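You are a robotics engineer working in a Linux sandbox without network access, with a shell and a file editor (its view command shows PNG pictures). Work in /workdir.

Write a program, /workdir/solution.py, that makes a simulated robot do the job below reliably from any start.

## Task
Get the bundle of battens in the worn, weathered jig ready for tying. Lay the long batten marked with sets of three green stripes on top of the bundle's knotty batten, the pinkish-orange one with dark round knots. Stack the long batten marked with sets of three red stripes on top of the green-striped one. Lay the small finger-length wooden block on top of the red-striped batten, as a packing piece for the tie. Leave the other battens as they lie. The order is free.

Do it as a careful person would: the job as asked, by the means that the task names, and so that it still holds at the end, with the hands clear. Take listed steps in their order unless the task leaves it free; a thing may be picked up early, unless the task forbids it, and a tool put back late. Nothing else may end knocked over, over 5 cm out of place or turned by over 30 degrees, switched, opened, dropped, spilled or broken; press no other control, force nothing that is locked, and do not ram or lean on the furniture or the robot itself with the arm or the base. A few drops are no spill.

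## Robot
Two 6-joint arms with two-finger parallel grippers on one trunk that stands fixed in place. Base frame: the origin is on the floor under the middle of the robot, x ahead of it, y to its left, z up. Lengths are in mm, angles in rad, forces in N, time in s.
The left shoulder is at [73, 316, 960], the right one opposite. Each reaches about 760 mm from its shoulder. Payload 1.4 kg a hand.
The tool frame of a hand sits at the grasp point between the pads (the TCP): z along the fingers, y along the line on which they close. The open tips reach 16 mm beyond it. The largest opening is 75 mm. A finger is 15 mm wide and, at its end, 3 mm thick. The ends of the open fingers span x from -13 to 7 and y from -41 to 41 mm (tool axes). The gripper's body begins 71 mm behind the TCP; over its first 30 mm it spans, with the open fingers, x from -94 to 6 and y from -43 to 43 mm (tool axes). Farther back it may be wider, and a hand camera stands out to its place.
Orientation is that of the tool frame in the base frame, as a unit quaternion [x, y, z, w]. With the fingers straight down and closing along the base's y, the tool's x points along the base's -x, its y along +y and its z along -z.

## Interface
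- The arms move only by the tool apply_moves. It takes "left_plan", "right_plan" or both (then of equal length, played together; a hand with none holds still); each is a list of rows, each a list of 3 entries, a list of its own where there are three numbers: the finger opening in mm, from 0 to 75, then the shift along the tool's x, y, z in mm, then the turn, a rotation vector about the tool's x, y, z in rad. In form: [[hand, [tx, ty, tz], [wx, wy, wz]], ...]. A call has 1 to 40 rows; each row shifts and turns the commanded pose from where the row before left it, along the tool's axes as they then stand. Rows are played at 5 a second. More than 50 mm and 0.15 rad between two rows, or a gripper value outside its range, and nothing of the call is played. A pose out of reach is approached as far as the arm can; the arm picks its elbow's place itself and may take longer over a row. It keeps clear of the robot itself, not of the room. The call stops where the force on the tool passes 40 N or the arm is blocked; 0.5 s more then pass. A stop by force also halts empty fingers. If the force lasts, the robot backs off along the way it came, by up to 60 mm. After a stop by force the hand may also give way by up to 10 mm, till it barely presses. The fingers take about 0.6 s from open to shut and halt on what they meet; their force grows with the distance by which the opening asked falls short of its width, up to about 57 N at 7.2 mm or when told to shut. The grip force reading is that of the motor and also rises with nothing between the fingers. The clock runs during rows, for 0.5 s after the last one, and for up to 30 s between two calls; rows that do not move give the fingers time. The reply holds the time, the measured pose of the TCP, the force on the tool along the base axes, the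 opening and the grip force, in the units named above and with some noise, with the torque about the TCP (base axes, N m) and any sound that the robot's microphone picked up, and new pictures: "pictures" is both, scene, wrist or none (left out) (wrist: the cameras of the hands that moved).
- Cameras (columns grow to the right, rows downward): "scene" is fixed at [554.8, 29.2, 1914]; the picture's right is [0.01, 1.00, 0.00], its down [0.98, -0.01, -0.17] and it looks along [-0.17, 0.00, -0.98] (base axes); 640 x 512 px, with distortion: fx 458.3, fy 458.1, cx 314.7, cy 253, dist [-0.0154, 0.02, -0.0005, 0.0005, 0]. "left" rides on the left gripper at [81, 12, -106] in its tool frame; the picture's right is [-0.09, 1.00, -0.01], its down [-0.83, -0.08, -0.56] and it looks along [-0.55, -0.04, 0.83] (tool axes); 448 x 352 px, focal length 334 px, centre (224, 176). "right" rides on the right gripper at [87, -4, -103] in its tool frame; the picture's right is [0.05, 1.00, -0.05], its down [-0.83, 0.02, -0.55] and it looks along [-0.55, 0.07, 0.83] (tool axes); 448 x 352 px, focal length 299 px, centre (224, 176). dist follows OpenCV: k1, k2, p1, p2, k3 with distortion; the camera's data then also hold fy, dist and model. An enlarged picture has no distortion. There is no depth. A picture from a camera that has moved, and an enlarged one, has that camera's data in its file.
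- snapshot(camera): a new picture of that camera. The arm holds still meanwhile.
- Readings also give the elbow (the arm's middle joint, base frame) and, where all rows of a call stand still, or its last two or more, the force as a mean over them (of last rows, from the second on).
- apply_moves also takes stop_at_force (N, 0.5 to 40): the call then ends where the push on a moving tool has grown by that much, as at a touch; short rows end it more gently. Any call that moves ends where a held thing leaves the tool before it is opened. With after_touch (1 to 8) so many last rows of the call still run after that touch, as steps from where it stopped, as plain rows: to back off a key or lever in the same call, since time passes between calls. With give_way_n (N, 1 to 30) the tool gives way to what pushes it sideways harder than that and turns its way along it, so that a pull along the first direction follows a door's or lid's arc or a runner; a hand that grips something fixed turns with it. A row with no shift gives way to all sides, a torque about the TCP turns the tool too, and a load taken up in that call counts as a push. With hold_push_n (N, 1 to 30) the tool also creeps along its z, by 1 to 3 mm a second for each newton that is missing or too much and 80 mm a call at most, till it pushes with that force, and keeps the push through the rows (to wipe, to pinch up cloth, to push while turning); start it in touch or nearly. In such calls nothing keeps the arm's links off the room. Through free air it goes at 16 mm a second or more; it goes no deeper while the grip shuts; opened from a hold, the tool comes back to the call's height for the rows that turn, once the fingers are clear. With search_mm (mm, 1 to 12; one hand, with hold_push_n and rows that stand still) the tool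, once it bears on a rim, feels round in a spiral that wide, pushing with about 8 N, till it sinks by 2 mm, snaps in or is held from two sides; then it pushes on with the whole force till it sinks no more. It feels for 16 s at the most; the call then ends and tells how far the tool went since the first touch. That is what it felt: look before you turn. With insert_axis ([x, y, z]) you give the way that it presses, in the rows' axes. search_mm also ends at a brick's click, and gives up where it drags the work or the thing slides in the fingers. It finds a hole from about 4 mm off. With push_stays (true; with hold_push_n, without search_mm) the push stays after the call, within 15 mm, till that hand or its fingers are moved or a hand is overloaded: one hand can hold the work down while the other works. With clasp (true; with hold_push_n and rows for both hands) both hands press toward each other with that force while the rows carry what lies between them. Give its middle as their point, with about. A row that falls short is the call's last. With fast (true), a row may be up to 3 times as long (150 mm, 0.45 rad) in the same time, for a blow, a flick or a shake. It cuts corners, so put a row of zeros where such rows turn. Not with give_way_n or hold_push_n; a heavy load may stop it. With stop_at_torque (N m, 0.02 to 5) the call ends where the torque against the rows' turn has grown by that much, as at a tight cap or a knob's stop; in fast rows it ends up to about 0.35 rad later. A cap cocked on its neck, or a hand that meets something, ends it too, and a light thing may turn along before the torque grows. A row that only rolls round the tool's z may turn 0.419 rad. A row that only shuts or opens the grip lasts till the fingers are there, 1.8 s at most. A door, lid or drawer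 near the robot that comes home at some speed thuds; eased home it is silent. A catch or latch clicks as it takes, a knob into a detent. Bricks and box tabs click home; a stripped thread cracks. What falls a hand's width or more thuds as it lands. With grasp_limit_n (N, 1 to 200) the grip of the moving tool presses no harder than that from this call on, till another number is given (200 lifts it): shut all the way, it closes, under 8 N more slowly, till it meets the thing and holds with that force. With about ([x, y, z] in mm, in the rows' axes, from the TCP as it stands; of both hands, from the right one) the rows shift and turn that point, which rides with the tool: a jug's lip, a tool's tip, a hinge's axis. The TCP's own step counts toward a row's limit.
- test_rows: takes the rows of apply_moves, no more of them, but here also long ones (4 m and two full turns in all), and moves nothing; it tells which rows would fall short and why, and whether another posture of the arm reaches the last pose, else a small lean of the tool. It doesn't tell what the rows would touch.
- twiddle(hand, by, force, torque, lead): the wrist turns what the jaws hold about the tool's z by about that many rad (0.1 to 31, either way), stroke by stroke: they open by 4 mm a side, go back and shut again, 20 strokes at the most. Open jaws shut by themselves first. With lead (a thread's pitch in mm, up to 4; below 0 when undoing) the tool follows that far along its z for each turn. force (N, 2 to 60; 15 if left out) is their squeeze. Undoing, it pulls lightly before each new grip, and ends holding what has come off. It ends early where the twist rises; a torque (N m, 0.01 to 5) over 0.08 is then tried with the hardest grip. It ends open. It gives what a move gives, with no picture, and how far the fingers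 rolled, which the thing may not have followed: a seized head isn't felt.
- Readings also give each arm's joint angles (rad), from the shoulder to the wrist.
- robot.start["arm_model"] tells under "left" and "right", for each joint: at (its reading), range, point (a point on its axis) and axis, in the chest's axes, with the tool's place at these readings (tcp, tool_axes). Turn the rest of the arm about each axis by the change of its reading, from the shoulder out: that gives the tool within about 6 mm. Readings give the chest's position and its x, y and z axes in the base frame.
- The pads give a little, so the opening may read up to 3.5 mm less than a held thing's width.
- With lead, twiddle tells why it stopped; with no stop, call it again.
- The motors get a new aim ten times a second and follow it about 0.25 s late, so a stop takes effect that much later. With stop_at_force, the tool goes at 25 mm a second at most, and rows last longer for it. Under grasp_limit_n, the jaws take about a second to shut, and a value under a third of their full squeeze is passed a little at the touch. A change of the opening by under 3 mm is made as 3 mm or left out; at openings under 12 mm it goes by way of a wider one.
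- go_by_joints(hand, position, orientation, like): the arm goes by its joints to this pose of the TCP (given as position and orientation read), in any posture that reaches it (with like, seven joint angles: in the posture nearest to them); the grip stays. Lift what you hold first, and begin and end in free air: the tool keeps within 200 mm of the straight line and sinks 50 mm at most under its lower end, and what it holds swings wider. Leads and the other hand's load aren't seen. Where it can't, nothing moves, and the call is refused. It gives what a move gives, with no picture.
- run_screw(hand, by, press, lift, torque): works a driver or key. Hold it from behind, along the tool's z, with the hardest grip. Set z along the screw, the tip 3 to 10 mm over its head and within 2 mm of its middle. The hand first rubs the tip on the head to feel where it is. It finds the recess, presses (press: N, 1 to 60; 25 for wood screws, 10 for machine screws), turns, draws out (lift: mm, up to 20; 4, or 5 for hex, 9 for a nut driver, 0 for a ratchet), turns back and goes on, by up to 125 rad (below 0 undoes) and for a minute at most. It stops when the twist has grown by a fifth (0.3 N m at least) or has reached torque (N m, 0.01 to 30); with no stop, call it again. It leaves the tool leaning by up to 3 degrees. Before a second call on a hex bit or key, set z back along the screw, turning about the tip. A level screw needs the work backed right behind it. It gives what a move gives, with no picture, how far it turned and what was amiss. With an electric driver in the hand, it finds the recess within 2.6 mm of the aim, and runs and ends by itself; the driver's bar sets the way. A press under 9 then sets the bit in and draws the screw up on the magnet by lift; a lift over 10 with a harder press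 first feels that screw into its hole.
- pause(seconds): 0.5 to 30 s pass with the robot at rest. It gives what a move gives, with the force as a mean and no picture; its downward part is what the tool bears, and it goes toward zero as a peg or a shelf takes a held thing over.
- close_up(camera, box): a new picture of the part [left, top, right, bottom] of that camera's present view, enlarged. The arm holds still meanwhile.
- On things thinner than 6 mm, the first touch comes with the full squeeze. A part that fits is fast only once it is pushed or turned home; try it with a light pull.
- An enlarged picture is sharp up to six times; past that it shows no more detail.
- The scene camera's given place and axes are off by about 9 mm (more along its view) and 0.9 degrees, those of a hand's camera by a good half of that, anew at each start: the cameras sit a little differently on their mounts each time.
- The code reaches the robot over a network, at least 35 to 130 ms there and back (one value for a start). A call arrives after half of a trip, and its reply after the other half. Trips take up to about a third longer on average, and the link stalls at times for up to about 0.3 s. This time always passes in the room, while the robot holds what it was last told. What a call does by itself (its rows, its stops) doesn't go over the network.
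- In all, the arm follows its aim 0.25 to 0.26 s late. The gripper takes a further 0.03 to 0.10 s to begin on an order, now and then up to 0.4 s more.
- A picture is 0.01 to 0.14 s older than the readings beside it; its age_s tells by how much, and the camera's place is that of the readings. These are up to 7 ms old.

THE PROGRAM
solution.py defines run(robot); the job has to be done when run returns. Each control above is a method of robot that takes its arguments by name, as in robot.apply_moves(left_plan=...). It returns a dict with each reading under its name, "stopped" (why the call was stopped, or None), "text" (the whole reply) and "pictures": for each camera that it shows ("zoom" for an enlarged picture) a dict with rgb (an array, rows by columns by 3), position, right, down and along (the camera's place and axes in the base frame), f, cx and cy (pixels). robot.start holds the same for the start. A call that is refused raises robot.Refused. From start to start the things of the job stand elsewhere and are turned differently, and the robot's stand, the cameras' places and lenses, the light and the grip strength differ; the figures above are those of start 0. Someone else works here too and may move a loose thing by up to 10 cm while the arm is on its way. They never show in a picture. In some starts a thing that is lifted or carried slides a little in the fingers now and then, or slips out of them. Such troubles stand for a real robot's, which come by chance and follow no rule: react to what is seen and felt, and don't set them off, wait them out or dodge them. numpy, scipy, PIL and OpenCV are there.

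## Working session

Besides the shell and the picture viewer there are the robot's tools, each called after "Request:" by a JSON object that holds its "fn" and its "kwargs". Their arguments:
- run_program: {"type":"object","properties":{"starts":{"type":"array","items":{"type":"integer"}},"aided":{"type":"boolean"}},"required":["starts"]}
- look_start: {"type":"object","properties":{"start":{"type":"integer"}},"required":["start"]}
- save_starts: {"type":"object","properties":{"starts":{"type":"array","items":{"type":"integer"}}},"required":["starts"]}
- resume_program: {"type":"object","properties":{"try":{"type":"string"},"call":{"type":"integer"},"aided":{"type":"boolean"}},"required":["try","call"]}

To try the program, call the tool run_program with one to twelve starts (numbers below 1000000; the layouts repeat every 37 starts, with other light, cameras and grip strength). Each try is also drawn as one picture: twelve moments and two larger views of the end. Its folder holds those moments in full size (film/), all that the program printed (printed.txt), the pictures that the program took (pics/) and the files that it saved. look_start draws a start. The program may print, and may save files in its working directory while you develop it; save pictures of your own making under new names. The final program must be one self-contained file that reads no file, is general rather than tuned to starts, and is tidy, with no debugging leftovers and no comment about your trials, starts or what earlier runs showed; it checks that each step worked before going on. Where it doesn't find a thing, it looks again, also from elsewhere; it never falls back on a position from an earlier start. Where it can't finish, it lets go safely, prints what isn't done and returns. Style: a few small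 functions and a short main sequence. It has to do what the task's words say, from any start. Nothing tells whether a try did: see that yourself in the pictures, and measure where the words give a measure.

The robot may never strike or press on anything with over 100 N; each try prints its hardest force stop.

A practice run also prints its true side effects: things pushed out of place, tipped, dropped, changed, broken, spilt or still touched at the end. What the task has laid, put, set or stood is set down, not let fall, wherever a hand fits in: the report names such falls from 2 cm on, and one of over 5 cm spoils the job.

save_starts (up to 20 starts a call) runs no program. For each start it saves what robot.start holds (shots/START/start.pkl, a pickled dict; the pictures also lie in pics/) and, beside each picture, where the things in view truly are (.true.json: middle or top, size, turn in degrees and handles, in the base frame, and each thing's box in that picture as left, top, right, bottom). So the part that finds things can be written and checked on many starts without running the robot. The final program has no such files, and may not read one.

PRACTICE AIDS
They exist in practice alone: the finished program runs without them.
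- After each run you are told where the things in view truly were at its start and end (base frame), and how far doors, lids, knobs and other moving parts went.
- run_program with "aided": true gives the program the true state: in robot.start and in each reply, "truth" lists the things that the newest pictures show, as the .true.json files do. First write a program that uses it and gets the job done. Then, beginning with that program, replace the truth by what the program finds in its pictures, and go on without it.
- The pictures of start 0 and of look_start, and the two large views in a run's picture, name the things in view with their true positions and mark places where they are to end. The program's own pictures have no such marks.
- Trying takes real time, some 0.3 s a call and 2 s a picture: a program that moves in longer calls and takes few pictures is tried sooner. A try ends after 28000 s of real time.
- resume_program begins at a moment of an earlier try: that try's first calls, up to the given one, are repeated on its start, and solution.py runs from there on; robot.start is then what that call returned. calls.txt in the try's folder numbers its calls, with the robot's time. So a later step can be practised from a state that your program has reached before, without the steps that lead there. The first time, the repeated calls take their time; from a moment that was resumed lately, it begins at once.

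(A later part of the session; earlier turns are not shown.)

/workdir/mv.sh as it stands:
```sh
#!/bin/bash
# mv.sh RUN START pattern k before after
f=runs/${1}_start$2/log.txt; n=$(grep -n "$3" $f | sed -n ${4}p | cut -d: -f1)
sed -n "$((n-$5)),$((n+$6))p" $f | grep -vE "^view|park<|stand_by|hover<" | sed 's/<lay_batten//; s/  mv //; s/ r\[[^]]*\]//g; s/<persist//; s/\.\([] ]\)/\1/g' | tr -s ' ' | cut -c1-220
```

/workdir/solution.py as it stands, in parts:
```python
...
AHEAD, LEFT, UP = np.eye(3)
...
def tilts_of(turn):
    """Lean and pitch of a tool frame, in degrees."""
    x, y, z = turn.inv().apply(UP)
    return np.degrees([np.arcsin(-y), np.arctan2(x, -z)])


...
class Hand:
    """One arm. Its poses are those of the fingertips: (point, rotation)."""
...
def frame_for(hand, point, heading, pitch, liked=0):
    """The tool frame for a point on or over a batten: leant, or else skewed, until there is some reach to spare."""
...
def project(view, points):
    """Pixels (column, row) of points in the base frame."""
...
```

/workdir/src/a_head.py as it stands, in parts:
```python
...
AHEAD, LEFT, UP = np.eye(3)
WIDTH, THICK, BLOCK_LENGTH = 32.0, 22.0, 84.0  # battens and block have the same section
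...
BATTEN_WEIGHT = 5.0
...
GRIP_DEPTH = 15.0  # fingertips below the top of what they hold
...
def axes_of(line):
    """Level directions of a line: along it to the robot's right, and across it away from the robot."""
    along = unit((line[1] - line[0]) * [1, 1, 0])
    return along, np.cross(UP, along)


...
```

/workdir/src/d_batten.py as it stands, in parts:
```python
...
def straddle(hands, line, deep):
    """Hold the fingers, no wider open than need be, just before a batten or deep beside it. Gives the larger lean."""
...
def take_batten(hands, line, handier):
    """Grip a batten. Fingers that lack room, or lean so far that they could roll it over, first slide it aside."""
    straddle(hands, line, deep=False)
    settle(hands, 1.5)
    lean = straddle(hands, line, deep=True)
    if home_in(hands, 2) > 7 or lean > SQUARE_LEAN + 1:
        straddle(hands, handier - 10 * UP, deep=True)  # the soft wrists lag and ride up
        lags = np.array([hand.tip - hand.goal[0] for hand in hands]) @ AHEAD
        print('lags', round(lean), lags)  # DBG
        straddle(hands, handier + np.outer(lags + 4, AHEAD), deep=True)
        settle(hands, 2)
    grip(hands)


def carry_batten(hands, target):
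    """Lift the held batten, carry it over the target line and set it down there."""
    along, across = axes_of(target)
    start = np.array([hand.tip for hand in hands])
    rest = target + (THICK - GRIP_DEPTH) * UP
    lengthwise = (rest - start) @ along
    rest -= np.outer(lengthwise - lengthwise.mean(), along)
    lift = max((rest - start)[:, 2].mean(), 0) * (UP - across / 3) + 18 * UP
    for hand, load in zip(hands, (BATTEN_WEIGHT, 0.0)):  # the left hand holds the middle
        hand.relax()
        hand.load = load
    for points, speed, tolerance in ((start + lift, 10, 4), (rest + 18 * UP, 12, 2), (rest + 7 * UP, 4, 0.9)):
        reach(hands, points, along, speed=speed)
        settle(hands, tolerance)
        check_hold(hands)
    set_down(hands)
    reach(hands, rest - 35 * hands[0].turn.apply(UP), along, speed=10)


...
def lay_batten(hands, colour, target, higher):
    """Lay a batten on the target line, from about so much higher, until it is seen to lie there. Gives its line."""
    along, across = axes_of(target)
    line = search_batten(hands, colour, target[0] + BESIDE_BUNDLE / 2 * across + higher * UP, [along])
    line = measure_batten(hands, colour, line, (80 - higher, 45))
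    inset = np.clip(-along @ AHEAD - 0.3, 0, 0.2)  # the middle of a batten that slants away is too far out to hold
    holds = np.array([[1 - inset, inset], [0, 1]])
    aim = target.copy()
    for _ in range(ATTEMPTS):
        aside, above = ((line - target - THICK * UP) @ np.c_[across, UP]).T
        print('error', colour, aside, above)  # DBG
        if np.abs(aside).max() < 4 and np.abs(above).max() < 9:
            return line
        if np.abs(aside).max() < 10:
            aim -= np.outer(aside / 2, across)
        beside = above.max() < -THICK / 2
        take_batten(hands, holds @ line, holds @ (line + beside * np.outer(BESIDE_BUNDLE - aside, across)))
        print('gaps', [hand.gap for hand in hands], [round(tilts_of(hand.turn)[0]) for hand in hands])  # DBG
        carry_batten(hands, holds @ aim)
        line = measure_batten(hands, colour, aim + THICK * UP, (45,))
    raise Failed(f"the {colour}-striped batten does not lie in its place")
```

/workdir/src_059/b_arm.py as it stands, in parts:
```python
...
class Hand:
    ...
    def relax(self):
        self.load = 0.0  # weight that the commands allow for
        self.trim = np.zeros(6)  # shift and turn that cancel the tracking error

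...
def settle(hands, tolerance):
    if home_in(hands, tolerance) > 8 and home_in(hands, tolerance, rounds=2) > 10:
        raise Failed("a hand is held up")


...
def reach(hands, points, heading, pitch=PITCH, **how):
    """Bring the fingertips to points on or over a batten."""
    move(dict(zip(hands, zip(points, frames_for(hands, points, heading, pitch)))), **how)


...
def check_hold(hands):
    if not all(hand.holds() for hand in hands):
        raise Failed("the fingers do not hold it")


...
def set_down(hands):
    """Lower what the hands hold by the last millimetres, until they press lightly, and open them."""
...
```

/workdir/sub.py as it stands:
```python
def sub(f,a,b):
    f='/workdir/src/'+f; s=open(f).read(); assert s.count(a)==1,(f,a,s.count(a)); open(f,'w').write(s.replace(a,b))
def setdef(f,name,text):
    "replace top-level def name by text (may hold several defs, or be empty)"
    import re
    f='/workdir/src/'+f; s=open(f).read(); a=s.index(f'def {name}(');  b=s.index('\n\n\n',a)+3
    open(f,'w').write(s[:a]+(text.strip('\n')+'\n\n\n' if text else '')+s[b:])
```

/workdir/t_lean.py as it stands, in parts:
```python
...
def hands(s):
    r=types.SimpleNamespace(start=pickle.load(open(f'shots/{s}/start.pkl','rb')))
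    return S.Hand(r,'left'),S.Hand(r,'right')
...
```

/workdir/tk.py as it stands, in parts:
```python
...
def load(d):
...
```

View /workdir/pics/o.png

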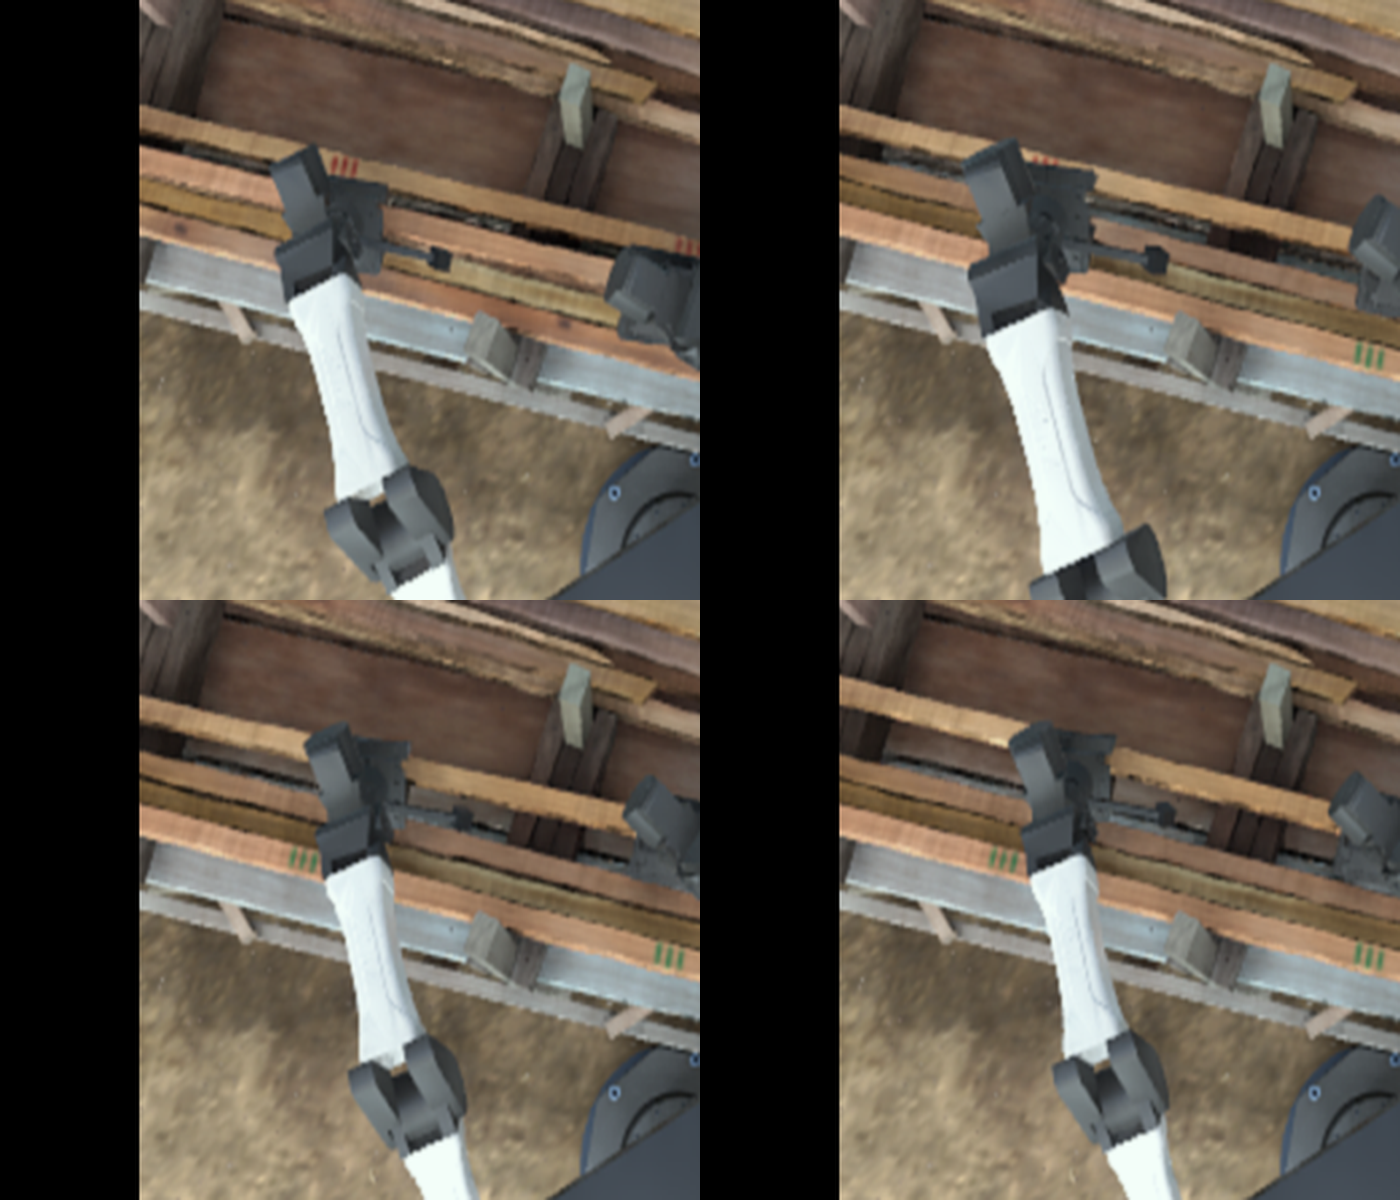

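```bash
cd /workdir && cat > ed.py <<'E'
from sub import *
sub('d_batten.py','np.clip(-along @ AHEAD - 0.3, 0, 0.2)','np.clip(-along @ AHEAD - 0.3, 0, 0.3)')
setdef('d_batten.py','carry_batten','''
def carry_batten(hands, target, leverage):
    """Lift the held batten, carry it over the target line and set it down. The left hand bears it with this leverage."""
    along, across = axes_of(target)
    start = np.array([hand.tip for hand in hands])
    rest = target + (THICK - GRIP_DEPTH) * UP
    lengthwise = (rest - start) @ along
    rest -= np.outer(lengthwise - lengthwise.mean(), along)
    clear = 18 * leverage ** 2 * UP
    lift = max((rest - start)[:, 2].mean(), 0) * (UP - across / 3) + clear
    for hand, share in zip(hands, (leverage, 1 - leverage)):
        hand.relax()
        hand.load = share * BATTEN_WEIGHT
    for points, speed, tolerance in ((start + lift, 10, 4), (rest + clear, 12, 2), (rest + 7 * UP, 4, 0.9)):
        reach(hands, points, along, speed=speed)
        settle(hands, tolerance)
        check_hold(hands)
    set_down(hands)
    reach(hands, rest - 35 * hands[0].turn.apply(UP), along, speed=10)
''')
sub('d_batten.py','"""Lift the held batten, carry it over the target line and set it down. The left hand bears it with this leverage."""','"""Lift the held batten, which weighs on the left hand with this leverage, and set it down on the target line."""')
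sub('d_batten.py','carry_batten(hands, holds @ aim)','carry_batten(hands, holds @ aim, 1 / (1 - inset))')
sub('d_batten.py','''    straddle(hands, line, deep=False)
''','''    _, across = axes_of(line)
    straddle(hands, line, deep=False)
''')
sub('d_batten.py','for hand in hands]) @ AHEAD','for hand in hands]) @ across')
sub('d_batten.py','np.outer(lags + 4, AHEAD)','np.outer(lags + 4, across)')
E
python ed.py && ./build.sh && awk 'length>120 && !/DBG/' src/[a-y]*.py; ./mv.sh 059 362 'error red' 1 0 22 | cut -c1-100
```

```text
1048 solution.py
error red [125.2 133.1] [-62.9 -66.9]
straddle<take_batten | l [660 347 862] e[ 4 -4.8 2.3] t[0 0 0] ln-24 g49.7 | r [ 634 -186 858] e[ 1.
shift<home_in<settle | l [660 347 862] e[ 4.4 -2.8 1.8] t[-3 3 -2] ln-24 g49.7 | r [ 634 -186 858] e
shift<home_in<settle | l [660 347 862] e[ 3.1 -2.1 2.9] t[-6 5 -3] ln-24 g49.7 | r [ 634 -186 858] e
shift<home_in<settle | l [660 347 862] e[ 3.4 -2 2.6] t[-8 7 -5] ln-24 g49.7 | r [ 634 -186 858] e[ 
shift<home_in<settle | l [660 347 862] e[ 3.6 -1.6 2.6] t[-10 8 -7] ln-24 g49.7 | r [ 634 -186 858] 
shift<home_in<settle | l [660 347 862] e[ 3.7 -1.3 2.5] t[-10 9 -8] ln-24 g49.7 | r [ 634 -186 858] 
straddle<take_batten | l [673 355 832] e[ 3.5 5 19.4] t[-10 9 -8] ln-22 g49.7 | r [ 643 -178 830] e[
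shift<home_in<take_batten | l [673 355 832] e[ 4.6 4.3 18.4] t[-10 6 -15] ln-22 g49.7 | r [ 643 -178
shift<home_in<take_batten | l [673 355 832] e[ 4.7 4.4 17.9] t[-10 3 -15] ln-22 g49.7 | r [ 643 -178
shift<home_in<take_batten | l [673 355 832] e[ 5.4 2.4 17.6] t[-10 -0 -15] ln-22 g49.7 | r [ 643 -17
shift<home_in<take_batten | l [673 355 832] e[ 5.7 2.1 17.2] t[-10 -2 -15] ln-22 g49.7 | r [ 643 -17
shift<home_in<take_batten | l [673 355 832] e[ 6.5 1 16.8] t[-10 -3 -15] ln-22 g49.7 | r [ 643 -178 
straddle<take_batten | l [692 354 821] e[-1.8 1.4 19.6] t[-10 -3 -15] ln-24 g49.7 | r [ 653 -179 820
lags 22 [-1.8 3.4]
straddle<take_batten | l [694 354 830] e[1.8 1.9 9.6] t[-10 -3 -15] ln-26 g49.7 | r [ 661 -179 829] 
shift<home_in<settle | l [694 354 830] e[1.9 1.9 9.6] t[-10 -5 -15] ln-26 g49.7 | r [ 661 -179 829] 
shift<home_in<settle | l [694 354 830] e[2 1.9 9.6] t[-10 -6 -15] ln-26 g49.7 | r [ 661 -179 829] e[
shift<home_in<settle | l [694 354 830] e[2.1 1.7 9.5] t[-10 -7 -15] ln-26 g49.7 | r [ 661 -179 829] 
shift<home_in<settle | l [694 354 830] e[2.2 0.8 9.7] t[-10 -9 -15] ln-26 g49.7 | r [ 661 -179 829] 
shift<home_in<settle | l [694 354 830] e[2.2 0.8 9.7] t[-10 -9 -15] ln-26 g49.7 | r [ 661 -179 829] 
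shift<home_in<settle | l [694 354 830] e[ 2.1 -0.7 9.4] t[-10 -10 -15] ln-26 g49.7 | r [ 661 -179 82
shift<home_in<settle | l [694 354 830] e[ 2.1 -0.8 9.4] t[-10 -9 -15] ln-26 g49.7 | r [ 661 -179 829
```

Request:
{"fn": "run_program", "kwargs": {"starts": [63,100,137]}}

```text
start 63: the program ran to its end; ended at 421 s after 262 calls; force stops 0; side effects: none; picture: runs/061_start63/film.png
truly, at the start (base frame, mm): green-marked batten middle [711.0, 297.0, 882.0], turned -128.0 degrees; knotty batten middle [649.0, 330.0, 860.0], turned -129.0 degrees; red-marked batten middle [752.0, 254.0, 838.0], turned -128.0 degrees; short batten end middle [379.0, -367.0, 778.0], turned -35.0 degrees; wooden batten middle [651.0, 333.0, 838.0], turned -129.0 degrees; wooden batten middle [677.0, 312.0, 860.0], turned -129.0 degrees; wooden batten middle [698.0, 286.0, 838.0], turned -129.0 degrees; wooden batten middle [709.0, 300.0, 860.0], turned -129.0 degrees
truly, at the end (base frame, mm): green-marked batten middle [656.0, 337.0, 882.0], turned -129.0 degrees; knotty batten middle [649.0, 330.0, 860.0], turned -129.0 degrees; red-marked batten middle [656.0, 338.0, 904.0], turned -129.0 degrees; short batten end middle [654.0, 342.0, 926.0], turned -128.0 degrees

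start 100: the program ran to its end; ended at 377 s after 260 calls; force stops 2, the hardest at 68 N; side effects: none; picture: runs/061_start100/film.png
truly, at the start (base frame, mm): green-marked batten middle [711.0, 298.0, 884.0], turned -128.0 degrees; knotty batten middle [649.0, 330.0, 862.0], turned -129.0 degrees; red-marked batten middle [752.0, 254.0, 840.0], turned -128.0 degrees; short batten end middle [379.0, -367.0, 780.0], turned -35.0 degrees; wooden batten middle [651.0, 333.0, 840.0], turned -129.0 degrees; wooden batten middle [677.0, 312.0, 862.0], turned -129.0 degrees; wooden batten middle [698.0, 286.0, 840.0], turned -129.0 degrees; wooden batten middle [709.0, 301.0, 862.0], turned -129.0 degrees
truly, at the end (base frame, mm): green-marked batten middle [660.0, 342.0, 884.0], turned -128.0 degrees; knotty batten middle [648.0, 331.0, 862.0], turned -129.0 degrees; red-marked batten middle [752.0, 254.0, 840.0], turned -128.0 degrees; short batten end middle [379.0, -367.0, 780.0], turned -35.0 degrees

start 137: the program ran to its end; ended at 313 s after 207 calls; force stops 0; side effects: none; picture: runs/061_start137/film.png
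truly, at the start (base frame, mm): green-marked batten middle [711.0, 298.0, 881.0], turned -128.0 degrees; knotty batten middle [649.0, 330.0, 859.0], turned -129.0 degrees; red-marked batten middle [752.0, 254.0, 837.0], turned -128.0 degrees; short batten end middle [379.0, -367.0, 777.0], turned -35.0 degrees; wooden batten middle [651.0, 333.0, 837.0], turned -129.0 degrees; wooden batten middle [677.0, 312.0, 859.0], turned -129.0 degrees; wooden batten middle [698.0, 286.0, 837.0], turned -129.0 degrees; wooden batten middle [709.0, 301.0, 859.0], turned -129.0 degrees
truly, at the end (base frame, mm): green-marked batten middle [657.0, 337.0, 881.0], turned -129.0 degrees; knotty batten middle [649.0, 330.0, 859.0], turned -129.0 degrees; red-marked batten middle [655.0, 338.0, 903.0], turned -128.0 degrees; short batten end middle [328.0, -72.0, 925.0], turned 51.0 degrees
```

```bash
cd /workdir && for s in 63 100 137; do echo == $s; grep -v -E '^  mv|^view|^cal|^knots|^ \[' runs/061_start$s/log.txt | cut -c1-130 | head -60; done; ./mv.sh 061 100 'gaps' 1 0 16; grep -n "past_post" runs/061_start137/log.txt | cut -c1-170
```

```text
== 63
twist [ 4.3  0.3 -3.6  2.7 -3.4 -0.1] 6.6 1.6
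knotty [647.7 352.7 864.2 314.1 -55.5 873.2]
knotty [647.  353.4 864.2 314.1 -55.5 873.2]
error green [68.6 75. ] [-0.7  0.5]
gaps [32.1, 31.9] [12, 12]
error green [1.6 1.3] [-1.4  1.3]
error red [126.6 133.8] [-64.5 -67.9]
lags 20 [-2.2  4.6]
gaps [32.6, 32.1] [22, 19]
left hand out of reach, approached as far as the arm can: row 1 (row 1: the arm can't take that pose from this posture; short by 0
error red [3.1 0.6] [-0.2 -0.6]
seat left [ 0.1 -1.2 -1.7]
seat left [-2.9  0.7  0.5]
seat right [ 1.7 -0.2 -0.7]
way75 [0. 0.] 4.0 58 0 [ 61. 205.  79.] hlp [-90.  -0. -20.] low 119.0
block [ 55.2 236.3] 94.0 82
way58.0 [0. 0.] 0.0 47 0 [ 55. 236.   7.] hlp [-86.   0. -15.] low 49.0
relook [-0.1  2.3 -0. ] 81.35846710205078
gap 31.1
gap 31.4
== 100
twist [ 1.5 -0.1 -2.   2.7 -4.1  0.8] 5.5 1.2
knotty [659.4 351.1 873.5 313.2 -51.2 873.6]
knotty [661.9 348.8 873.5 313.1 -51.2 873.6]
error green [69.9 74.1] [1.6 0.8]
gaps [31.8, 31.9] [16, 16]
lay_batten: a hand is held up
error green [-1.   6.1] [-0.5  0.7]
lags 0 [5.5 0.5]
lay_batten: a hand is held up
error green [-0.3  6.1] [0.3 0.7]
lags 2 [ 8.4 -1. ]
stopped in row 4 (left hand): the force on the tool passed its limit at 40 N (the readings are from after the stop); the commanded
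lay_batten: a move was stopped: stopped in row 4 (left hand): the force on the tool passed its limit at 40 N (the readings are fro
error green [-0.1  6.4] [-0.2  0.7]
lags 0 [4.7 0.2]
gaps [31.9, 32.3] [4, 4]
lay_batten: a hand is held up
stopped in row 2 (right hand): the force on the tool passed its limit at 68 N (the readings are from after the stop); the commande
lay_batten: a move was stopped: stopped in row 2 (right hand): the force on the tool passed its limit at 68 N (the readings are fr
error green [-6.9 -6.6] [-0.8  0.3]
lags 0 [ 6.1 -0.6]
gaps [31.8, 32.1] [1, 1]
lay_batten: a hand is held up
Not done: green-striped batten on the knotty one; red-striped batten on the green one; block on the red one
== 137
twist [ 2.8  0.  -1.8  2.  -3.4 -0.4] 8.1 1.7
knotty [653.7 353.8 865.5 317.7 -55.5 871.4]
knotty [653.5 354.  865.5 317.5 -55.4 871.4]
error green [72.1 73.8] [0.3 0.1]
gaps [31.7, 31.7] [14, 14]
error green [2.9 1.4] [0.3 1. ]
error red [127.6 133.3] [-65.8 -67.8]
lags 22 [-1.7  3.8]
gaps [32.3, 31.7] [24, 18]
error red [-2.3  0.6] [-0.5 -0.6]
seat left [ 0.5 -2.5  0.1]
seat right [ 1.  -0.3 -0.2]
way75 [0. 0.] 4.0 41 0 [ 45. 183.  79.] hlp [-90.  -0. -20.] low 119.0
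block [ 54.7 235.8] 94.0 81
way58.0 [0. 0.] 0.0 47 0 [ 55. 236.   7.] hlp [-86.  -0. -15.] low 49.0
relook [ 0.5  0.7 -0. ] 81.4516830444336
gap 31.0
The block lies near the red-striped batten's end, where the left hand cannot take it on.
gaps [31.8, 31.9] [16, 16]
reach<carry_batten | l [611 181 925] e[ 0.9 -2.6 -10.2] t[0 0 0] ln-20 g31.8 | r [372 -96 925] e[-2.9 0.2 -8.3] t[0 0 0] ln-20 g31.8
shift<home_in<settle | l [611 181 925] e[ 0.5 -2.2 -7.4] t[-1 2 7] ln-20 g31.8 | r [372 -96 925] e[-2.8 -0.5 -5.5] t[ 2 -0 6] ln-20 g31.8
shift<home_in<settle | l [611 181 925] e[ 0.1 -1.7 -1.1] t[-1 3 12] ln-20 g31.8 | r [372 -96 925] e[-2.9 -0.6 -1.8] t[ 4 0 10] ln-20 g31.8
reach<carry_batten | l [555 227 917] e[ 2.1 -1.4 6 ] t[-1 3 12] ln-4 g31.8 | r [315 -49 917] e[-0.1 -2.8 3.2] t[ 4 0 10] ln-4 g31.8
shift<home_in<settle | l [555 227 917] e[-0.5 -2.1 1.8] t[-2 4 8] ln-4 g31.8 | r [315 -49 917] e[-2.5 -3.7 2.9] t[4 2 7] ln-4 g31.8
shift<home_in<settle | l [555 227 917] e[0.5 0.6 5.1] t[-2 6 7] ln-4 g31.8 | r [315 -49 917] e[-1.1 -1.7 3.9] t[6 5 5] ln-4 g31.8
shift<home_in<settle | l [555 227 917] e[0.5 1 1 ] t[-2 5 3] ln-4 g31.8 | r [315 -49 917] e[-0.6 -1.3 1.3] t[7 6 3] ln-4 g31.8
reach<carry_batten | l [555 227 888] e[ 2.4 3.8 23.2] t[-2 5 3] ln0 g31.8 | r [315 -49 888] e[2.1 3.9 8.8] t[7 6 3] ln0 g31.8
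shift<home_in<settle | l [555 227 888] e[ 2.7 1.9 20.9] t[ -4 3 -13] ln0 g31.8 | r [315 -49 888] e[2.6 2.1 5.1] t[ 5 3 -4] ln0 g31.8
shift<home_in<settle | l [555 227 888] e[ 2.6 1.8 20.3] t[ -6 1 -15] ln0 g31.8 | r [315 -49 888] e[2.2 2 4.7] t[ 3 2 -7] ln0 g31.8
shift<home_in<settle | l [555 227 888] e[ 2.8 1.2 20.3] t[ -8 0 -15] ln0 g31.8 | r [315 -49 888] e[2.5 1.6 4.4] t[ 2 0 -10] ln0 g31.8
shift<home_in<settle | l [555 227 888] e[ 2.8 0.7 20.4] t[-10 -1 -15] ln0 g31.9 | r [315 -49 888] e[2.8 1.4 4.3] t[ 0 -1 -13] ln0 g31.8
shift<home_in<settle | l [555 227 888] e[ 2.8 0.7 20.4] t[-10 -1 -15] ln0 g31.9 | r [315 -49 888] e[2.8 1.5 4.1] t[ -2 -2 -15] ln0 g31.8
shift<home_in<settle | l [555 227 888] e[ 2.7 0.6 20.3] t[-10 -2 -15] ln0 g31.9 | r [315 -49 888] e[2.7 1.6 4.2] t[ -4 -3 -15] ln0 g31.8
shift<home_in<settle | l [555 227 888] e[ 2.7 0.5 20.4] t[-10 -2 -15] ln0 g31.9 | r [315 -49 888] e[2.6 1.6 4.1] t[ -6 -4 -15] ln0 g31.8
lay_batten: a hand is held up
```

```bash
cd /workdir && grep -n -B6 -A3 "68 N" runs/061_start100/log.txt | sed 's/ r\[[^]]*\]//g' | cut -c1-260 | head -14; grep -n -A25 "error red \[-2.3" runs/061_start137/log.txt | sed 's/ r\[[^]]*\]//g' | cut -c1-130; python - <<'E'
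import pickle,numpy as np,cv2
from solution import *
V=pickle.load(open('runs/061_start100/views.pkl','rb'))
k=np.array([649,330,873.]); al=np.array([np.cos(np.radians(-129)),np.sin(np.radians(-129)),0]); ac=np.cross(UP,al)
post=k+330*al-55*ac+80*UP
sel=[]
for i,v in enumerate(V[:60]):
    p=project(v,post)
    if v['side']=='right' and 0<p[0]<448 and 0<p[1]<352: sel.append((i,p.round()))
print(sel)
E
```

```text
220-  mv shift<home_in<settle | l [557. 230. 888.] e[ 0.9 -0.8 21.2] t[-10.   0. -15.] ln0 g31.9 | r [311. -49. 888.] e[ 0.8 -1.8  2.9] t[ 1.  3. -9.] ln0 g31.8
221-  mv shift<home_in<settle | l [557. 230. 888.] e[ 1. -1. 21.] t[-10.   1. -15.] ln0 g31.9 | r [311. -49. 888.] e[ 0.8 -1.9  2.8] t[  0.   4. -11.] ln0 g31.8
222-  mv shift<home_in<settle | l [557. 230. 888.] e[ 0.9 -0.9 21. ] t[-10.   2. -15.] ln0 g31.9 | r [311. -49. 888.] e[ 0.5 -1.7  2.6] t[ -0.   6. -13.] ln0 g31.8
223-  mv shift<home_in<settle | l [557. 230. 888.] e[ 0.8 -0.9 20.3] t[-10.   2. -15.] ln0 g31.9 | r [311. -49. 888.] e[ 0.3 -1.2  2.5] t[ -1.   7. -15.] ln0 g31.8
224-lay_batten: a hand is held up
225-  mv shift<let_go<park | l [557. 230. 863.] e[ 1.6 -1.6 39.3] t[-10.   2. -15.] ln0 g32.2 | r [311. -49. 863.] e[ 0.9 -1.3 24.8] t[ -1.   7. -15.] ln0 g31.9
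226:stopped in row 2 (right hand): the force on the tool passed its limit at 68 N (the readings are from after the stop); the commanded pose is now the measured one  mv let_go<park<search_batten | l [558. 228. 902.] e[ -1.1   2.1 -14.5] t[0. 0. 0.] ln-6 g60.2 
227:lay_batten: a move was stopped: stopped in row 2 (right hand): the force on the tool passed its limit at 68 N (the readings are from after the stop); the commanded pose is now the measured one
228-  mv rise<park<search_batten | l [541. 220. 960.] e[-0.6  2.8  9.7] t[0. 0. 0.] ln-4 g60.2
229-  mv rise<park<search_batten | r [295. -63. 962.] e[ 0.2 -0.6 -9.1] t[0. 0. 0.] ln-1 g59.8
230-  mv rise<park<search_batten | r [295. -63. 992.] e[ 1.5  0.3 -7.2] t[0. 0. 0.] ln-1 g59.8
169:error red [-2.3  0.6] [-0.5 -0.6]
170-  mv rise<park<sight_handover | l [602. 316. 992.] e[  1.   -1.9 -11. ] t[0. 0. 0.] ln-26 g74.6
171-  mv rise<park<sight_handover | r [273. -95. 995.] e[ 1.  -1.5 -5.3] t[0. 0. 0.] ln-18 g74.9
172-  mv stand_by<park<sight_handover | l [330. 350. 995.] e[ 6.2 -1.8 -1.6] t[0. 0. 0.] ln0 g74.6 | r [ 330. -350.  995.] e[-2.2 
173-  mv stand_by<park<sight_handover | l [170. 520. 995.] e[ 1.4 -1.8 -2.2] t[0. 0. 0.] ln0 g74.6 | r [ 170. -520.  995.] e[-4.5 
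174-  mv stand_by<park<place_block | l [330. 350. 995.] e[-1.8  0.3 -1.1] t[0. 0. 0.] ln0 g74.6 | r [ 330. -350.  995.] e[-5.   3.
175-  mv stand_by<park<place_block | l [170. 520. 995.] e[ 0.2 -1.9 -1.4] t[0. 0. 0.] ln0 g74.6 | r [ 170. -520.  995.] e[-1.   0.
176-  mv reach<hover<find_seat | l [619. 311. 959.] e[ 2.  -2.2  4. ] t[0. 0. 0.] ln-24 g74.6
177-view 53 left
178-seat left [ 0.5 -2.5  0.1]
179-  mv rise<park<lay_block | l [600. 313. 994.] e[ 4.5 -3.7 -8.6] t[0. 0. 0.] ln-24 g74.6
180-  mv stand_by<park<lay_block | l [330. 350. 995.] e[ 4.3 -1.2  0.6] t[0. 0. 0.] ln0 g74.6 | r [ 330. -350.  995.] e[-5.1 -0.4 
181-  mv stand_by<park<lay_block | l [170. 520. 995.] e[-2.8  0.1 -2.6] t[0. 0. 0.] ln0 g74.6 | r [ 170. -520.  995.] e[-2.1  0.6 
182-  mv reach<hover<find_seat | r [285. -99. 966.] e[-0.9 -2.3 -0.5] t[0. 0. 0.] ln0 g74.9
183-view 54 right
184-seat right [ 1.  -0.3 -0.2]
185-  mv rise<park<block_guesses | r [ 280. -104.  994.] e[ 0.2  0.9 -4.2] t[0. 0. 0.] ln0 g74.9
186-  mv stand_by<park<block_guesses | r [ 330. -350.  995.] e[-5.4 -0.3 -1.9] t[0. 0. 0.] ln0 g74.9
187-  mv stand_by<park<block_guesses | r [ 170. -520.  995.] e[-3.4  3.7 -1. ] t[0. 0. 0.] ln0 g74.9
188-view 55 scene
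189-  mv inspect_block<<genexpr><first_found | r [ 272. -360.  947.] e[-1.1  0.1  3.1] t[0. 0. 0.] ln0 g74.9
190-way75 [0. 0.] 4.0 41 0 [ 45. 183.  79.] hlp [-90.  -0. -20.] low 119.0
191-  mv follow<inspect_block<<genexpr> | r [ 327. -308.  889.] e[2.3 1.5 3.8] t[0. 0. 0.] ln0 g74.9
192-  mv follow<inspect_block<<genexpr> | r [ 327. -308.  889.] e[2.3 1.5 3.8] t[0. 0. 0.] ln0 g74.9
193-  mv follow<inspect_block<<genexpr> | r [ 339. -318.  847.] e[2.6 0.9 4.8] t[0. 0. 0.] ln0 g74.9
194-view 56 right
[(3, array([297., 326.])), (5, array([242., 317.])), (7, array([268., 328.])), (13, array([301., 343.])), (17, array([270., 291.])), (21, array([290., 313.])), (23, array([297., 348.])), (25, array([297., 334.])), (27, array([281., 351.])), (29, array([240., 273.])), (43, array([231., 327.])), (45, array([208., 335.])), (49, array([230., 326.])), (51, array([209., 332.])), (55, array([231., 326.])), (57, array([209., 333.]))]
```

```bash
cd /workdir && python - <<'E'
import pickle,numpy as np,cv2
from solution import *
V=pickle.load(open('runs/061_start100/views.pkl','rb'))
k=np.array([649,330,873.]); al=np.array([np.cos(np.radians(-129.2)),np.sin(np.radians(-129.2)),0]); ac=np.cross(UP,al)
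def draw(v,k,al,ac,s):
    im=cv2.resize(v['rgb'],None,fx=s,fy=s,interpolation=cv2.INTER_CUBIC)
    for u in (300,350):
        for w in (-20,-60):
            a,b=(project(v,k+u*al+w*ac+z*UP)*s for z in (-44,100))
            cv2.line(im,tuple(a.astype(int).tolist()),tuple(b.astype(int).tolist()),(0,255,255) if u==300 else (255,0,255),1)
    return im
ims=[draw(V[17],k,al,ac,2)[:700,:890], cv2.resize(draw(V[1],k,al,ac,1),(890,700))]
V=pickle.load(open('runs/059_start384/views.pkl','rb'))
k=np.array([436,446,879.]); al=-LEFT; ac=AHEAD
ims+= [cv2.resize(draw(V[0],k,al,ac,1),(890,700)),draw([v for v in V if v['side']=='right'][3],k,al,ac,2)[:700,:890]]
cv2.imwrite('pics/o.png',np.vstack([np.hstack(ims[:2]),np.hstack(ims[2:])])[...,::-1])
E
```

```text
(no output)
```

View /workdir/pics/o.png

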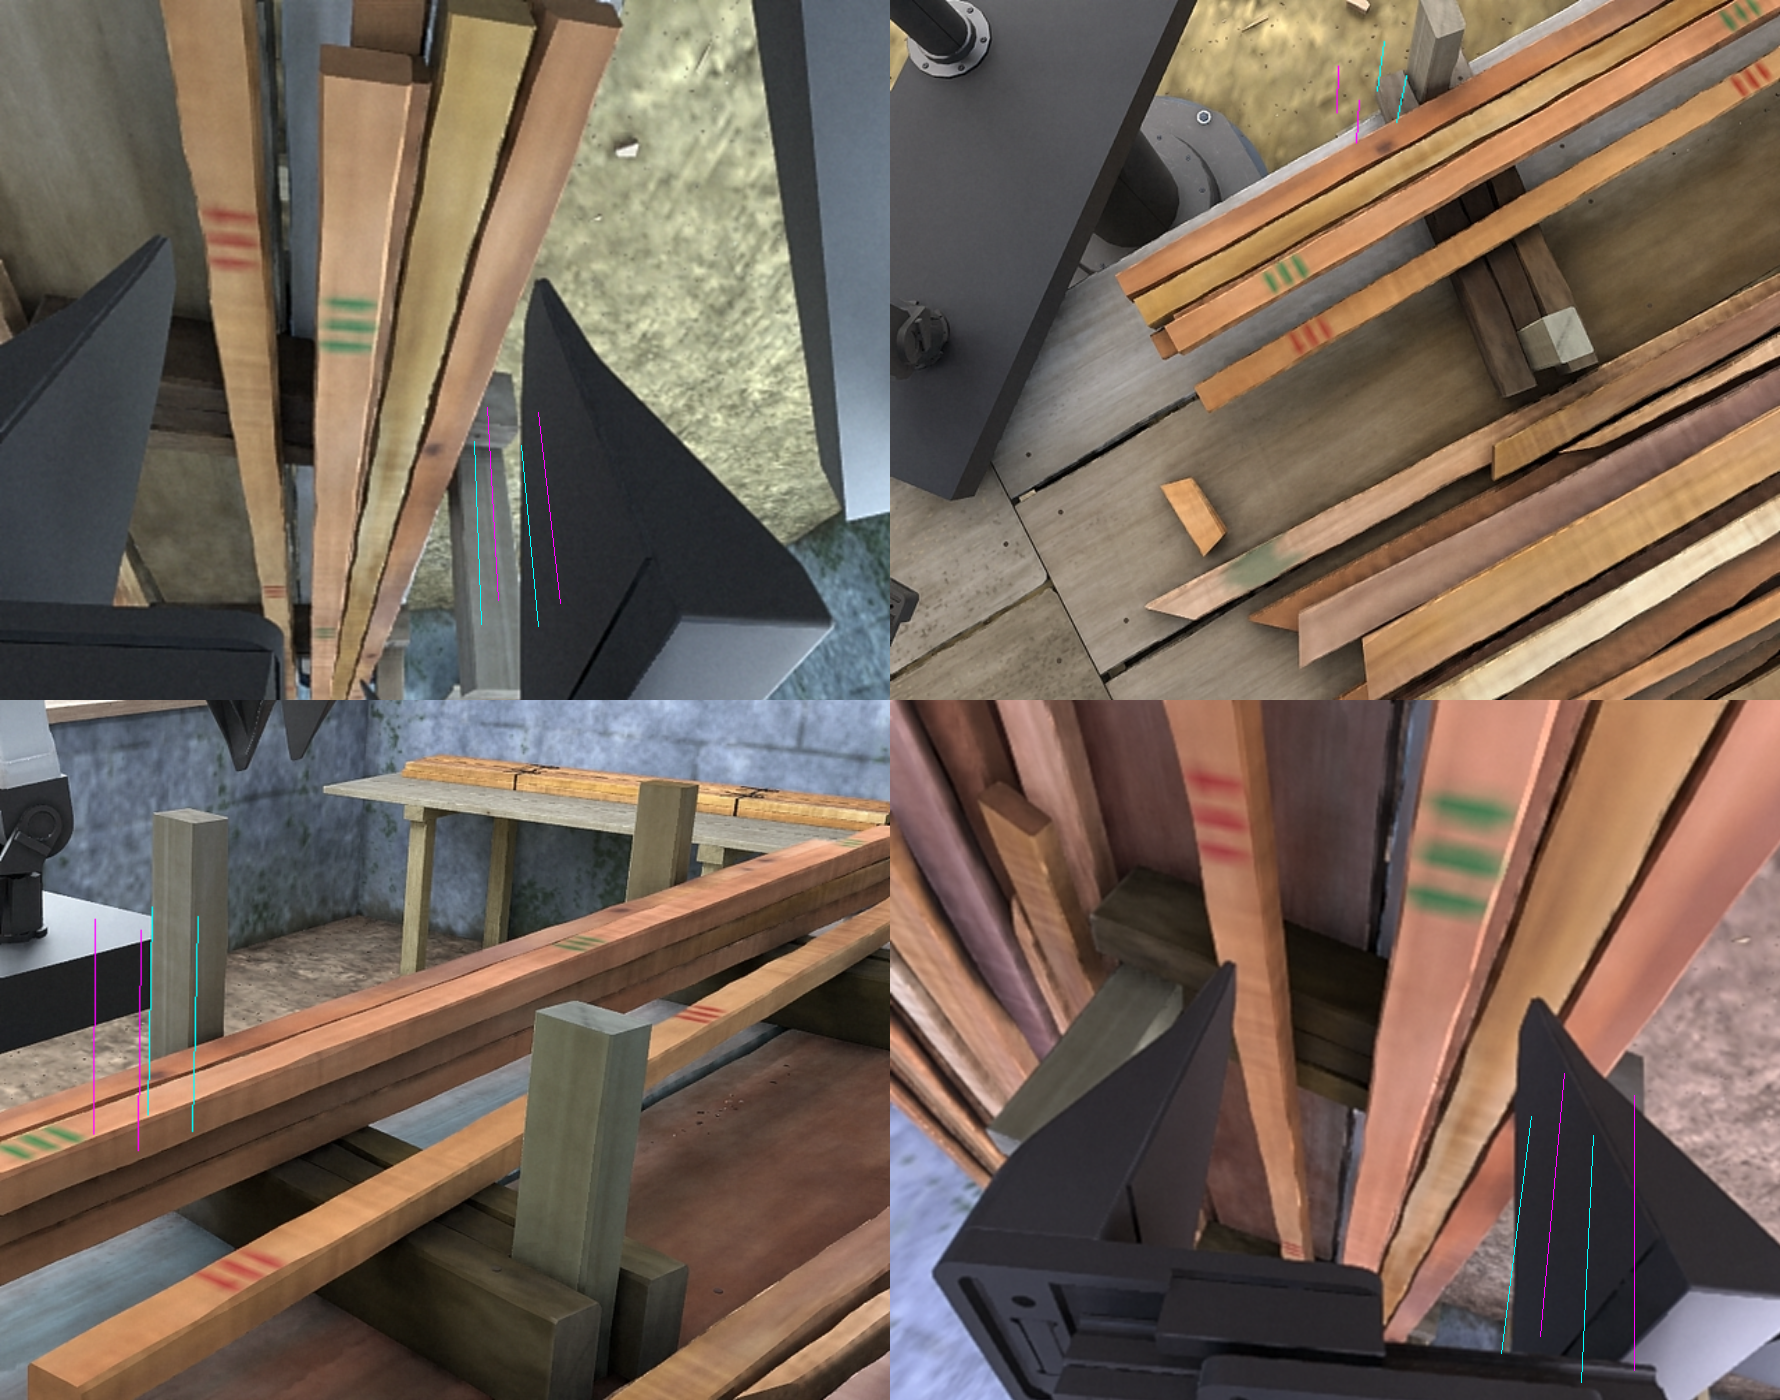

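```bash
cd /workdir && python - <<'E'
import pickle,numpy as np,cv2
from solution import *
for s in (63,100,137):
    V=pickle.load(open(f'runs/061_start{s}/views.pkl','rb'))
    v=[v for v in V if v['side']=='left'][-1]
    print(s,Rotation.from_quat(v['turn']).inv().apply(v['position']-v['tip']).round())
E
./mv.sh 061 63 'gaps' 1 0 14 | cut -c1-100; ./mv.sh 061 137 'gaps' 1 0 14| cut -c1-100; ./mv.sh 061 100 'error green' 2 0 14| cut -c1-100
cat > t26.py <<'E'
import pickle, numpy as np, types
from solution import *
st=pickle.load(open('shots/137/start.pkl','rb'))
robot=types.SimpleNamespace(start=st)
L,R=Hand(robot,'left'),Hand(robot,'right')
line=np.array([[653,350,910.],[317,-55,915]])
along,across=axes_of(line)
detour = line + np.outer([120, -40], along) + 60 * across
stops = np.array([line[0], *detour, line[1]]) + 45 * UP
for p in (-19,-10,0):
  for s in stops:
    try: print(p,s.round(),tilts_of(frame_for(L,s,-along,p)).round())
    except Failed: print(p,s.round(),None)
E
python t26.py; grep "past_post" runs/061_start63/log.txt | cut -c1-150
```

```text
63 [  87.   19. -119.]
100 [  74.    7. -120.]
137 [  77.   10. -110.]
gaps [32.1, 31.9] [12, 12]
reach<carry_batten | l [602 185 917] e[ -3 -1.6 -13.9] t[0 0 0] ln-16 g31.9 | r [ 376 -102 921] e[-3
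shift<home_in<settle | l [602 185 917] e[-1.2 0 -1.7] t[ 2 1 10] ln-16 g31.8 | r [ 376 -102 921] e[-
reach<carry_batten | l [546 230 911] e[ 2.6 -4.5 -2.5] t[ 2 1 10] ln-2 g31.9 | r [315 -54 917] e[ 4.
shift<home_in<settle | l [546 230 911] e[ 3.2 -4.3 -0.8] t[ 0 4 11] ln-2 g31.9 | r [315 -54 917] e[ 
shift<home_in<settle | l [546 230 911] e[ 3.8 -4.1 -0.3] t[-2 7 12] ln-2 g31.9 | r [315 -54 917] e[ 
shift<home_in<settle | l [546 230 911] e[ 3.6 -3.8 0 ] t[-5 10 12] ln-2 g31.9 | r [315 -54 917] e[ 1
shift<home_in<settle | l [546 230 911] e[ 3.7 -3.5 0.6] t[-7 10 12] ln-2 g31.9 | r [315 -54 917] e[ 
shift<home_in<settle | l [546 230 911] e[ 2.7 -3.4 -0.2] t[-10 10 12] ln-2 g31.9 | r [315 -54 917] e
reach<carry_batten | l [546 230 881] e[ 0.3 -0.6 15.5] t[-10 10 12] ln0 g32.1 | r [315 -54 887] e[ 1
shift<home_in<settle | l [546 230 881] e[-2.2 -2.6 3.6] t[-10 10 1] ln0 g32.1 | r [315 -54 887] e[-1
shift<home_in<settle | l [546 230 881] e[-2.2 -2.6 3.3] t[-8 10 -2] ln0 g32.1 | r [315 -54 887] e[-1
shift<home_in<settle | l [546 230 881] e[-2.2 -2.5 3.1] t[-7 10 -4] ln0 g32.1 | r [315 -54 887] e[-0
shift<home_in<settle | l [546 230 881] e[-2 -2.7 2.8] t[-5 10 -6] ln0 g32.1 | r [315 -54 887] e[-0.9
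shift<home_in<settle | l [546 230 881] e[-2.3 -2.5 2.3] t[-4 10 -8] ln0 g32.1 | r [315 -54 887] e[-1
gaps [31.7, 31.7] [14, 14]
reach<carry_batten | l [609 184 919] e[ -2.3 -2.8 -10.8] t[0 0 0] ln-18 g31.7 | r [ 379 -100 921] e[
shift<home_in<settle | l [609 184 919] e[-0.8 -2.5 -6.1] t[2 2 8] ln-18 g31.7 | r [ 379 -100 921] e[
reach<carry_batten | l [551 229 911] e[ 4.3 -6.4 -2.2] t[2 2 8] ln-2 g31.7 | r [319 -53 915] e[ 3.3 
shift<home_in<settle | l [551 229 911] e[ 4.2 -5.9 -1.8] t[-1 6 9] ln-2 g31.7 | r [319 -53 915] e[ 1
shift<home_in<settle | l [551 229 911] e[ 4.2 -5 -0.5] t[-4 10 10] ln-2 g31.7 | r [319 -53 915] e[ 0
shift<home_in<settle | l [551 229 911] e[ 3.8 -4.8 -0.4] t[-7 10 11] ln-2 g31.7 | r [319 -53 915] e[
shift<home_in<settle | l [551 229 911] e[ 3.6 -4.9 -0.2] t[-10 10 11] ln-2 g31.7 | r [319 -53 915] e
shift<home_in<settle | l [551 229 911] e[ 3.4 -3.6 0.4] t[-10 10 11] ln-2 g31.7 | r [319 -53 915] e[
reach<carry_batten | l [551 229 881] e[ 3.6 -2 15.7] t[-10 10 11] ln-0 g32.0 | r [319 -53 885] e[ 2.
shift<home_in<settle | l [551 229 881] e[ 1.7 -3.2 5.3] t[-10 10 0] ln-0 g32.0 | r [319 -53 885] e[ 
shift<home_in<settle | l [551 229 881] e[ 1.4 -3.8 2.6] t[-10 10 -3] ln-0 g32.0 | r [319 -53 885] e[
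shift<home_in<settle | l [551 229 881] e[ 1.5 -3.8 2.4] t[-10 10 -5] ln-0 g32.0 | r [319 -53 885] e[
shift<home_in<settle | l [551 229 881] e[ 1.7 -3.9 2.4] t[-10 10 -7] ln-0 g32.0 | r [319 -53 885] e[
shift<home_in<settle | l [551 229 881] e[ 1.8 -3.9 2.3] t[-10 10 -9] ln-0 g32.0 | r [319 -53 885] e[
error green [-1 6.1] [-0.5 0.7]
straddle<take_batten | l [554 223 906] e[1.7 3.4 4.5] t[0 0 0] ln-0 g44.0 | r [314 -60 907] e[-3.2 -
shift<home_in<settle | l [554 223 906] e[0.3 3 4.3] t[-1 -2 -3] ln-0 g44.0 | r [314 -60 907] e[0.2 0
shift<home_in<settle | l [554 223 906] e[0.8 2.9 4.4] t[-1 -4 -6] ln-0 g44.0 | r [314 -60 907] e[0.4
shift<home_in<settle | l [554 223 906] e[0.5 2.5 4 ] t[-2 -7 -9] ln-0 g44.0 | r [314 -60 907] e[0.4 
shift<home_in<settle | l [554 223 906] e[1.2 1.5 3.8] t[ -2 -8 -12] ln-0 g44.0 | r [314 -60 907] e[ 
shift<home_in<settle | l [554 223 906] e[2.1 0.9 4.3] t[ -3 -9 -15] ln-0 g44.0 | r [314 -60 907] e[ 
straddle<take_batten | l [559 229 881] e[-1.6 -9.6 23.5] t[ -3 -9 -15] ln-0 g44.0 | r [318 -55 881] 
shift<home_in<take_batten | l [559 229 881] e[-1.6 -9.8 22.8] t[ -2 -3 -15] ln-0 g44.0 | r [318 -55 
shift<home_in<take_batten | l [559 229 881] e[ -1.8 -10.1 21.5] t[ -1 4 -15] ln-0 g44.0 | r [318 -55
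shift<home_in<take_batten | l [559 229 881] e[-1.5 -8.8 20.5] t[ 0 10 -15] ln-0 g44.0 | r [318 -55 8
shift<home_in<take_batten | l [559 229 881] e[-1.6 -8.6 20.1] t[ 1 10 -15] ln-0 g44.0 | r [318 -55 8
shift<home_in<take_batten | l [559 229 881] e[-0.8 -7.6 19 ] t[ 2 10 -15] ln-0 g44.0 | r [318 -55 88
straddle<take_batten | l [559 229 871] e[-1 -9.6 26.7] t[ 2 10 -15] ln-0 g44.0 | r [318 -55 871] e[0
lags 0 [5.5 0.5]
-19 [653. 350. 955.] None
-19 [623. 219. 955.] [-30. -19.]
-19 [389. -63. 960.] [-10. -19.]
-19 [317. -55. 960.] [ -2. -19.]
-10 [653. 350. 955.] [-30. -10.]
-10 [623. 219. 955.] [-26. -10.]
-10 [389. -63. 960.] [-10. -10.]
-10 [317. -55. 960.] [ -4. -10.]
0 [653. 350. 955.] [-28.   0.]
0 [623. 219. 955.] [-22.   0.]
0 [389. -63. 960.] [-12.   0.]
0 [317. -55. 960.] [-6.  0.]
  mv past_post<__enter__<sight_handover | l [648. 347. 952.] e[0.7 3.6 2.8] r[ 0.4 -0.6  0.4] t[0. 0. 0.] ln34 g0.0
  mv past_post<__enter__<sight_handover | l [618. 216. 952.] e[-0.5 -0.4 -0.8] r[-0.6  0.1 -0.1] t[0. 0. 0.] ln28 g0.0
  mv past_post<__enter__<sight_handover | l [384. -68. 963.] e[-2.8  2.3  5.1] r[-0.5 -0.4 -0.3] t[0. 0. 0.] ln8 g0.0
  mv past_post<__enter__<sight_handover | l [312. -61. 963.] e[ 2.6  0.5 -3.8] r[-0.1 -0.2 -0.1] t[0. 0. 0.] ln0 g0.0
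  mv past_post<__exit__<sight_handover | l [312. -61. 963.] e[1.9 4.3 1.6] r[ 0.  -0.6  0.2] t[0. 0. 0.] ln0 g75.0
  mv past_post<__exit__<sight_handover | l [384. -68. 963.] e[-1.5  2.9  3.4] r[-0.3 -0.2  0.1] t[0. 0. 0.] ln8 g0.0
  mv past_post<__exit__<sight_handover | l [618. 216. 952.] e[1.4 3.  3.5] r[ 0.5 -0.6  0.1] t[0. 0. 0.] ln28 g0.0
  mv past_post<__exit__<sight_handover | l [648. 347. 952.] e[1.1 2.2 1.5] r[ 0.6 -0.3  0.3] t[0. 0. 0.] ln34 g0.0
  mv past_post<__enter__<centre_block | l [645. 348. 952.] e[0.6 4.9 4.2] r[ 0.1 -0.8  0.4] t[0. 0. 0.] ln34 g0.0
  mv past_post<__enter__<centre_block | l [616. 217. 952.] e[ 0.4  0.6 -2.3] r[-0.7 -0.2 -0.3] t[0. 0. 0.] ln28 g0.0
  mv past_post<__enter__<centre_block | l [384. -68. 961.] e[-2.7  2.   5.4] r[-1.  -0.5 -0.4] t[0. 0. 0.] ln8 g0.0
  mv past_post<__enter__<centre_block | l [312. -62. 961.] e[ 2.4  0.1 -2.4] r[-0.2 -0.1 -0.5] t[0. 0. 0.] ln0 g0.0
  mv past_post<__exit__<centre_block | l [312. -62. 961.] e[-0.9  4.6  1.9] r[-0.3 -0.2 -0.1] t[0. 0. 0.] ln0 g31.4
  mv past_post<__exit__<centre_block | l [384. -68. 961.] e[-2.8  2.2  2.5] r[-0.3 -0.1 -0.2] t[0. 0. 0.] ln8 g31.4
  mv past_post<__exit__<centre_block | l [616. 217. 952.] e[-1.1  2.3  2.5] r[ 0.3 -0.2  0.1] t[0. 0. 0.] ln28 g31.4
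  mv past_post<__exit__<centre_block | l [645. 348. 952.] e[0.8 0.9 1.6] r[ 0.4  0.1 -0. ] t[0. 0. 0.] ln34 g31.4
```

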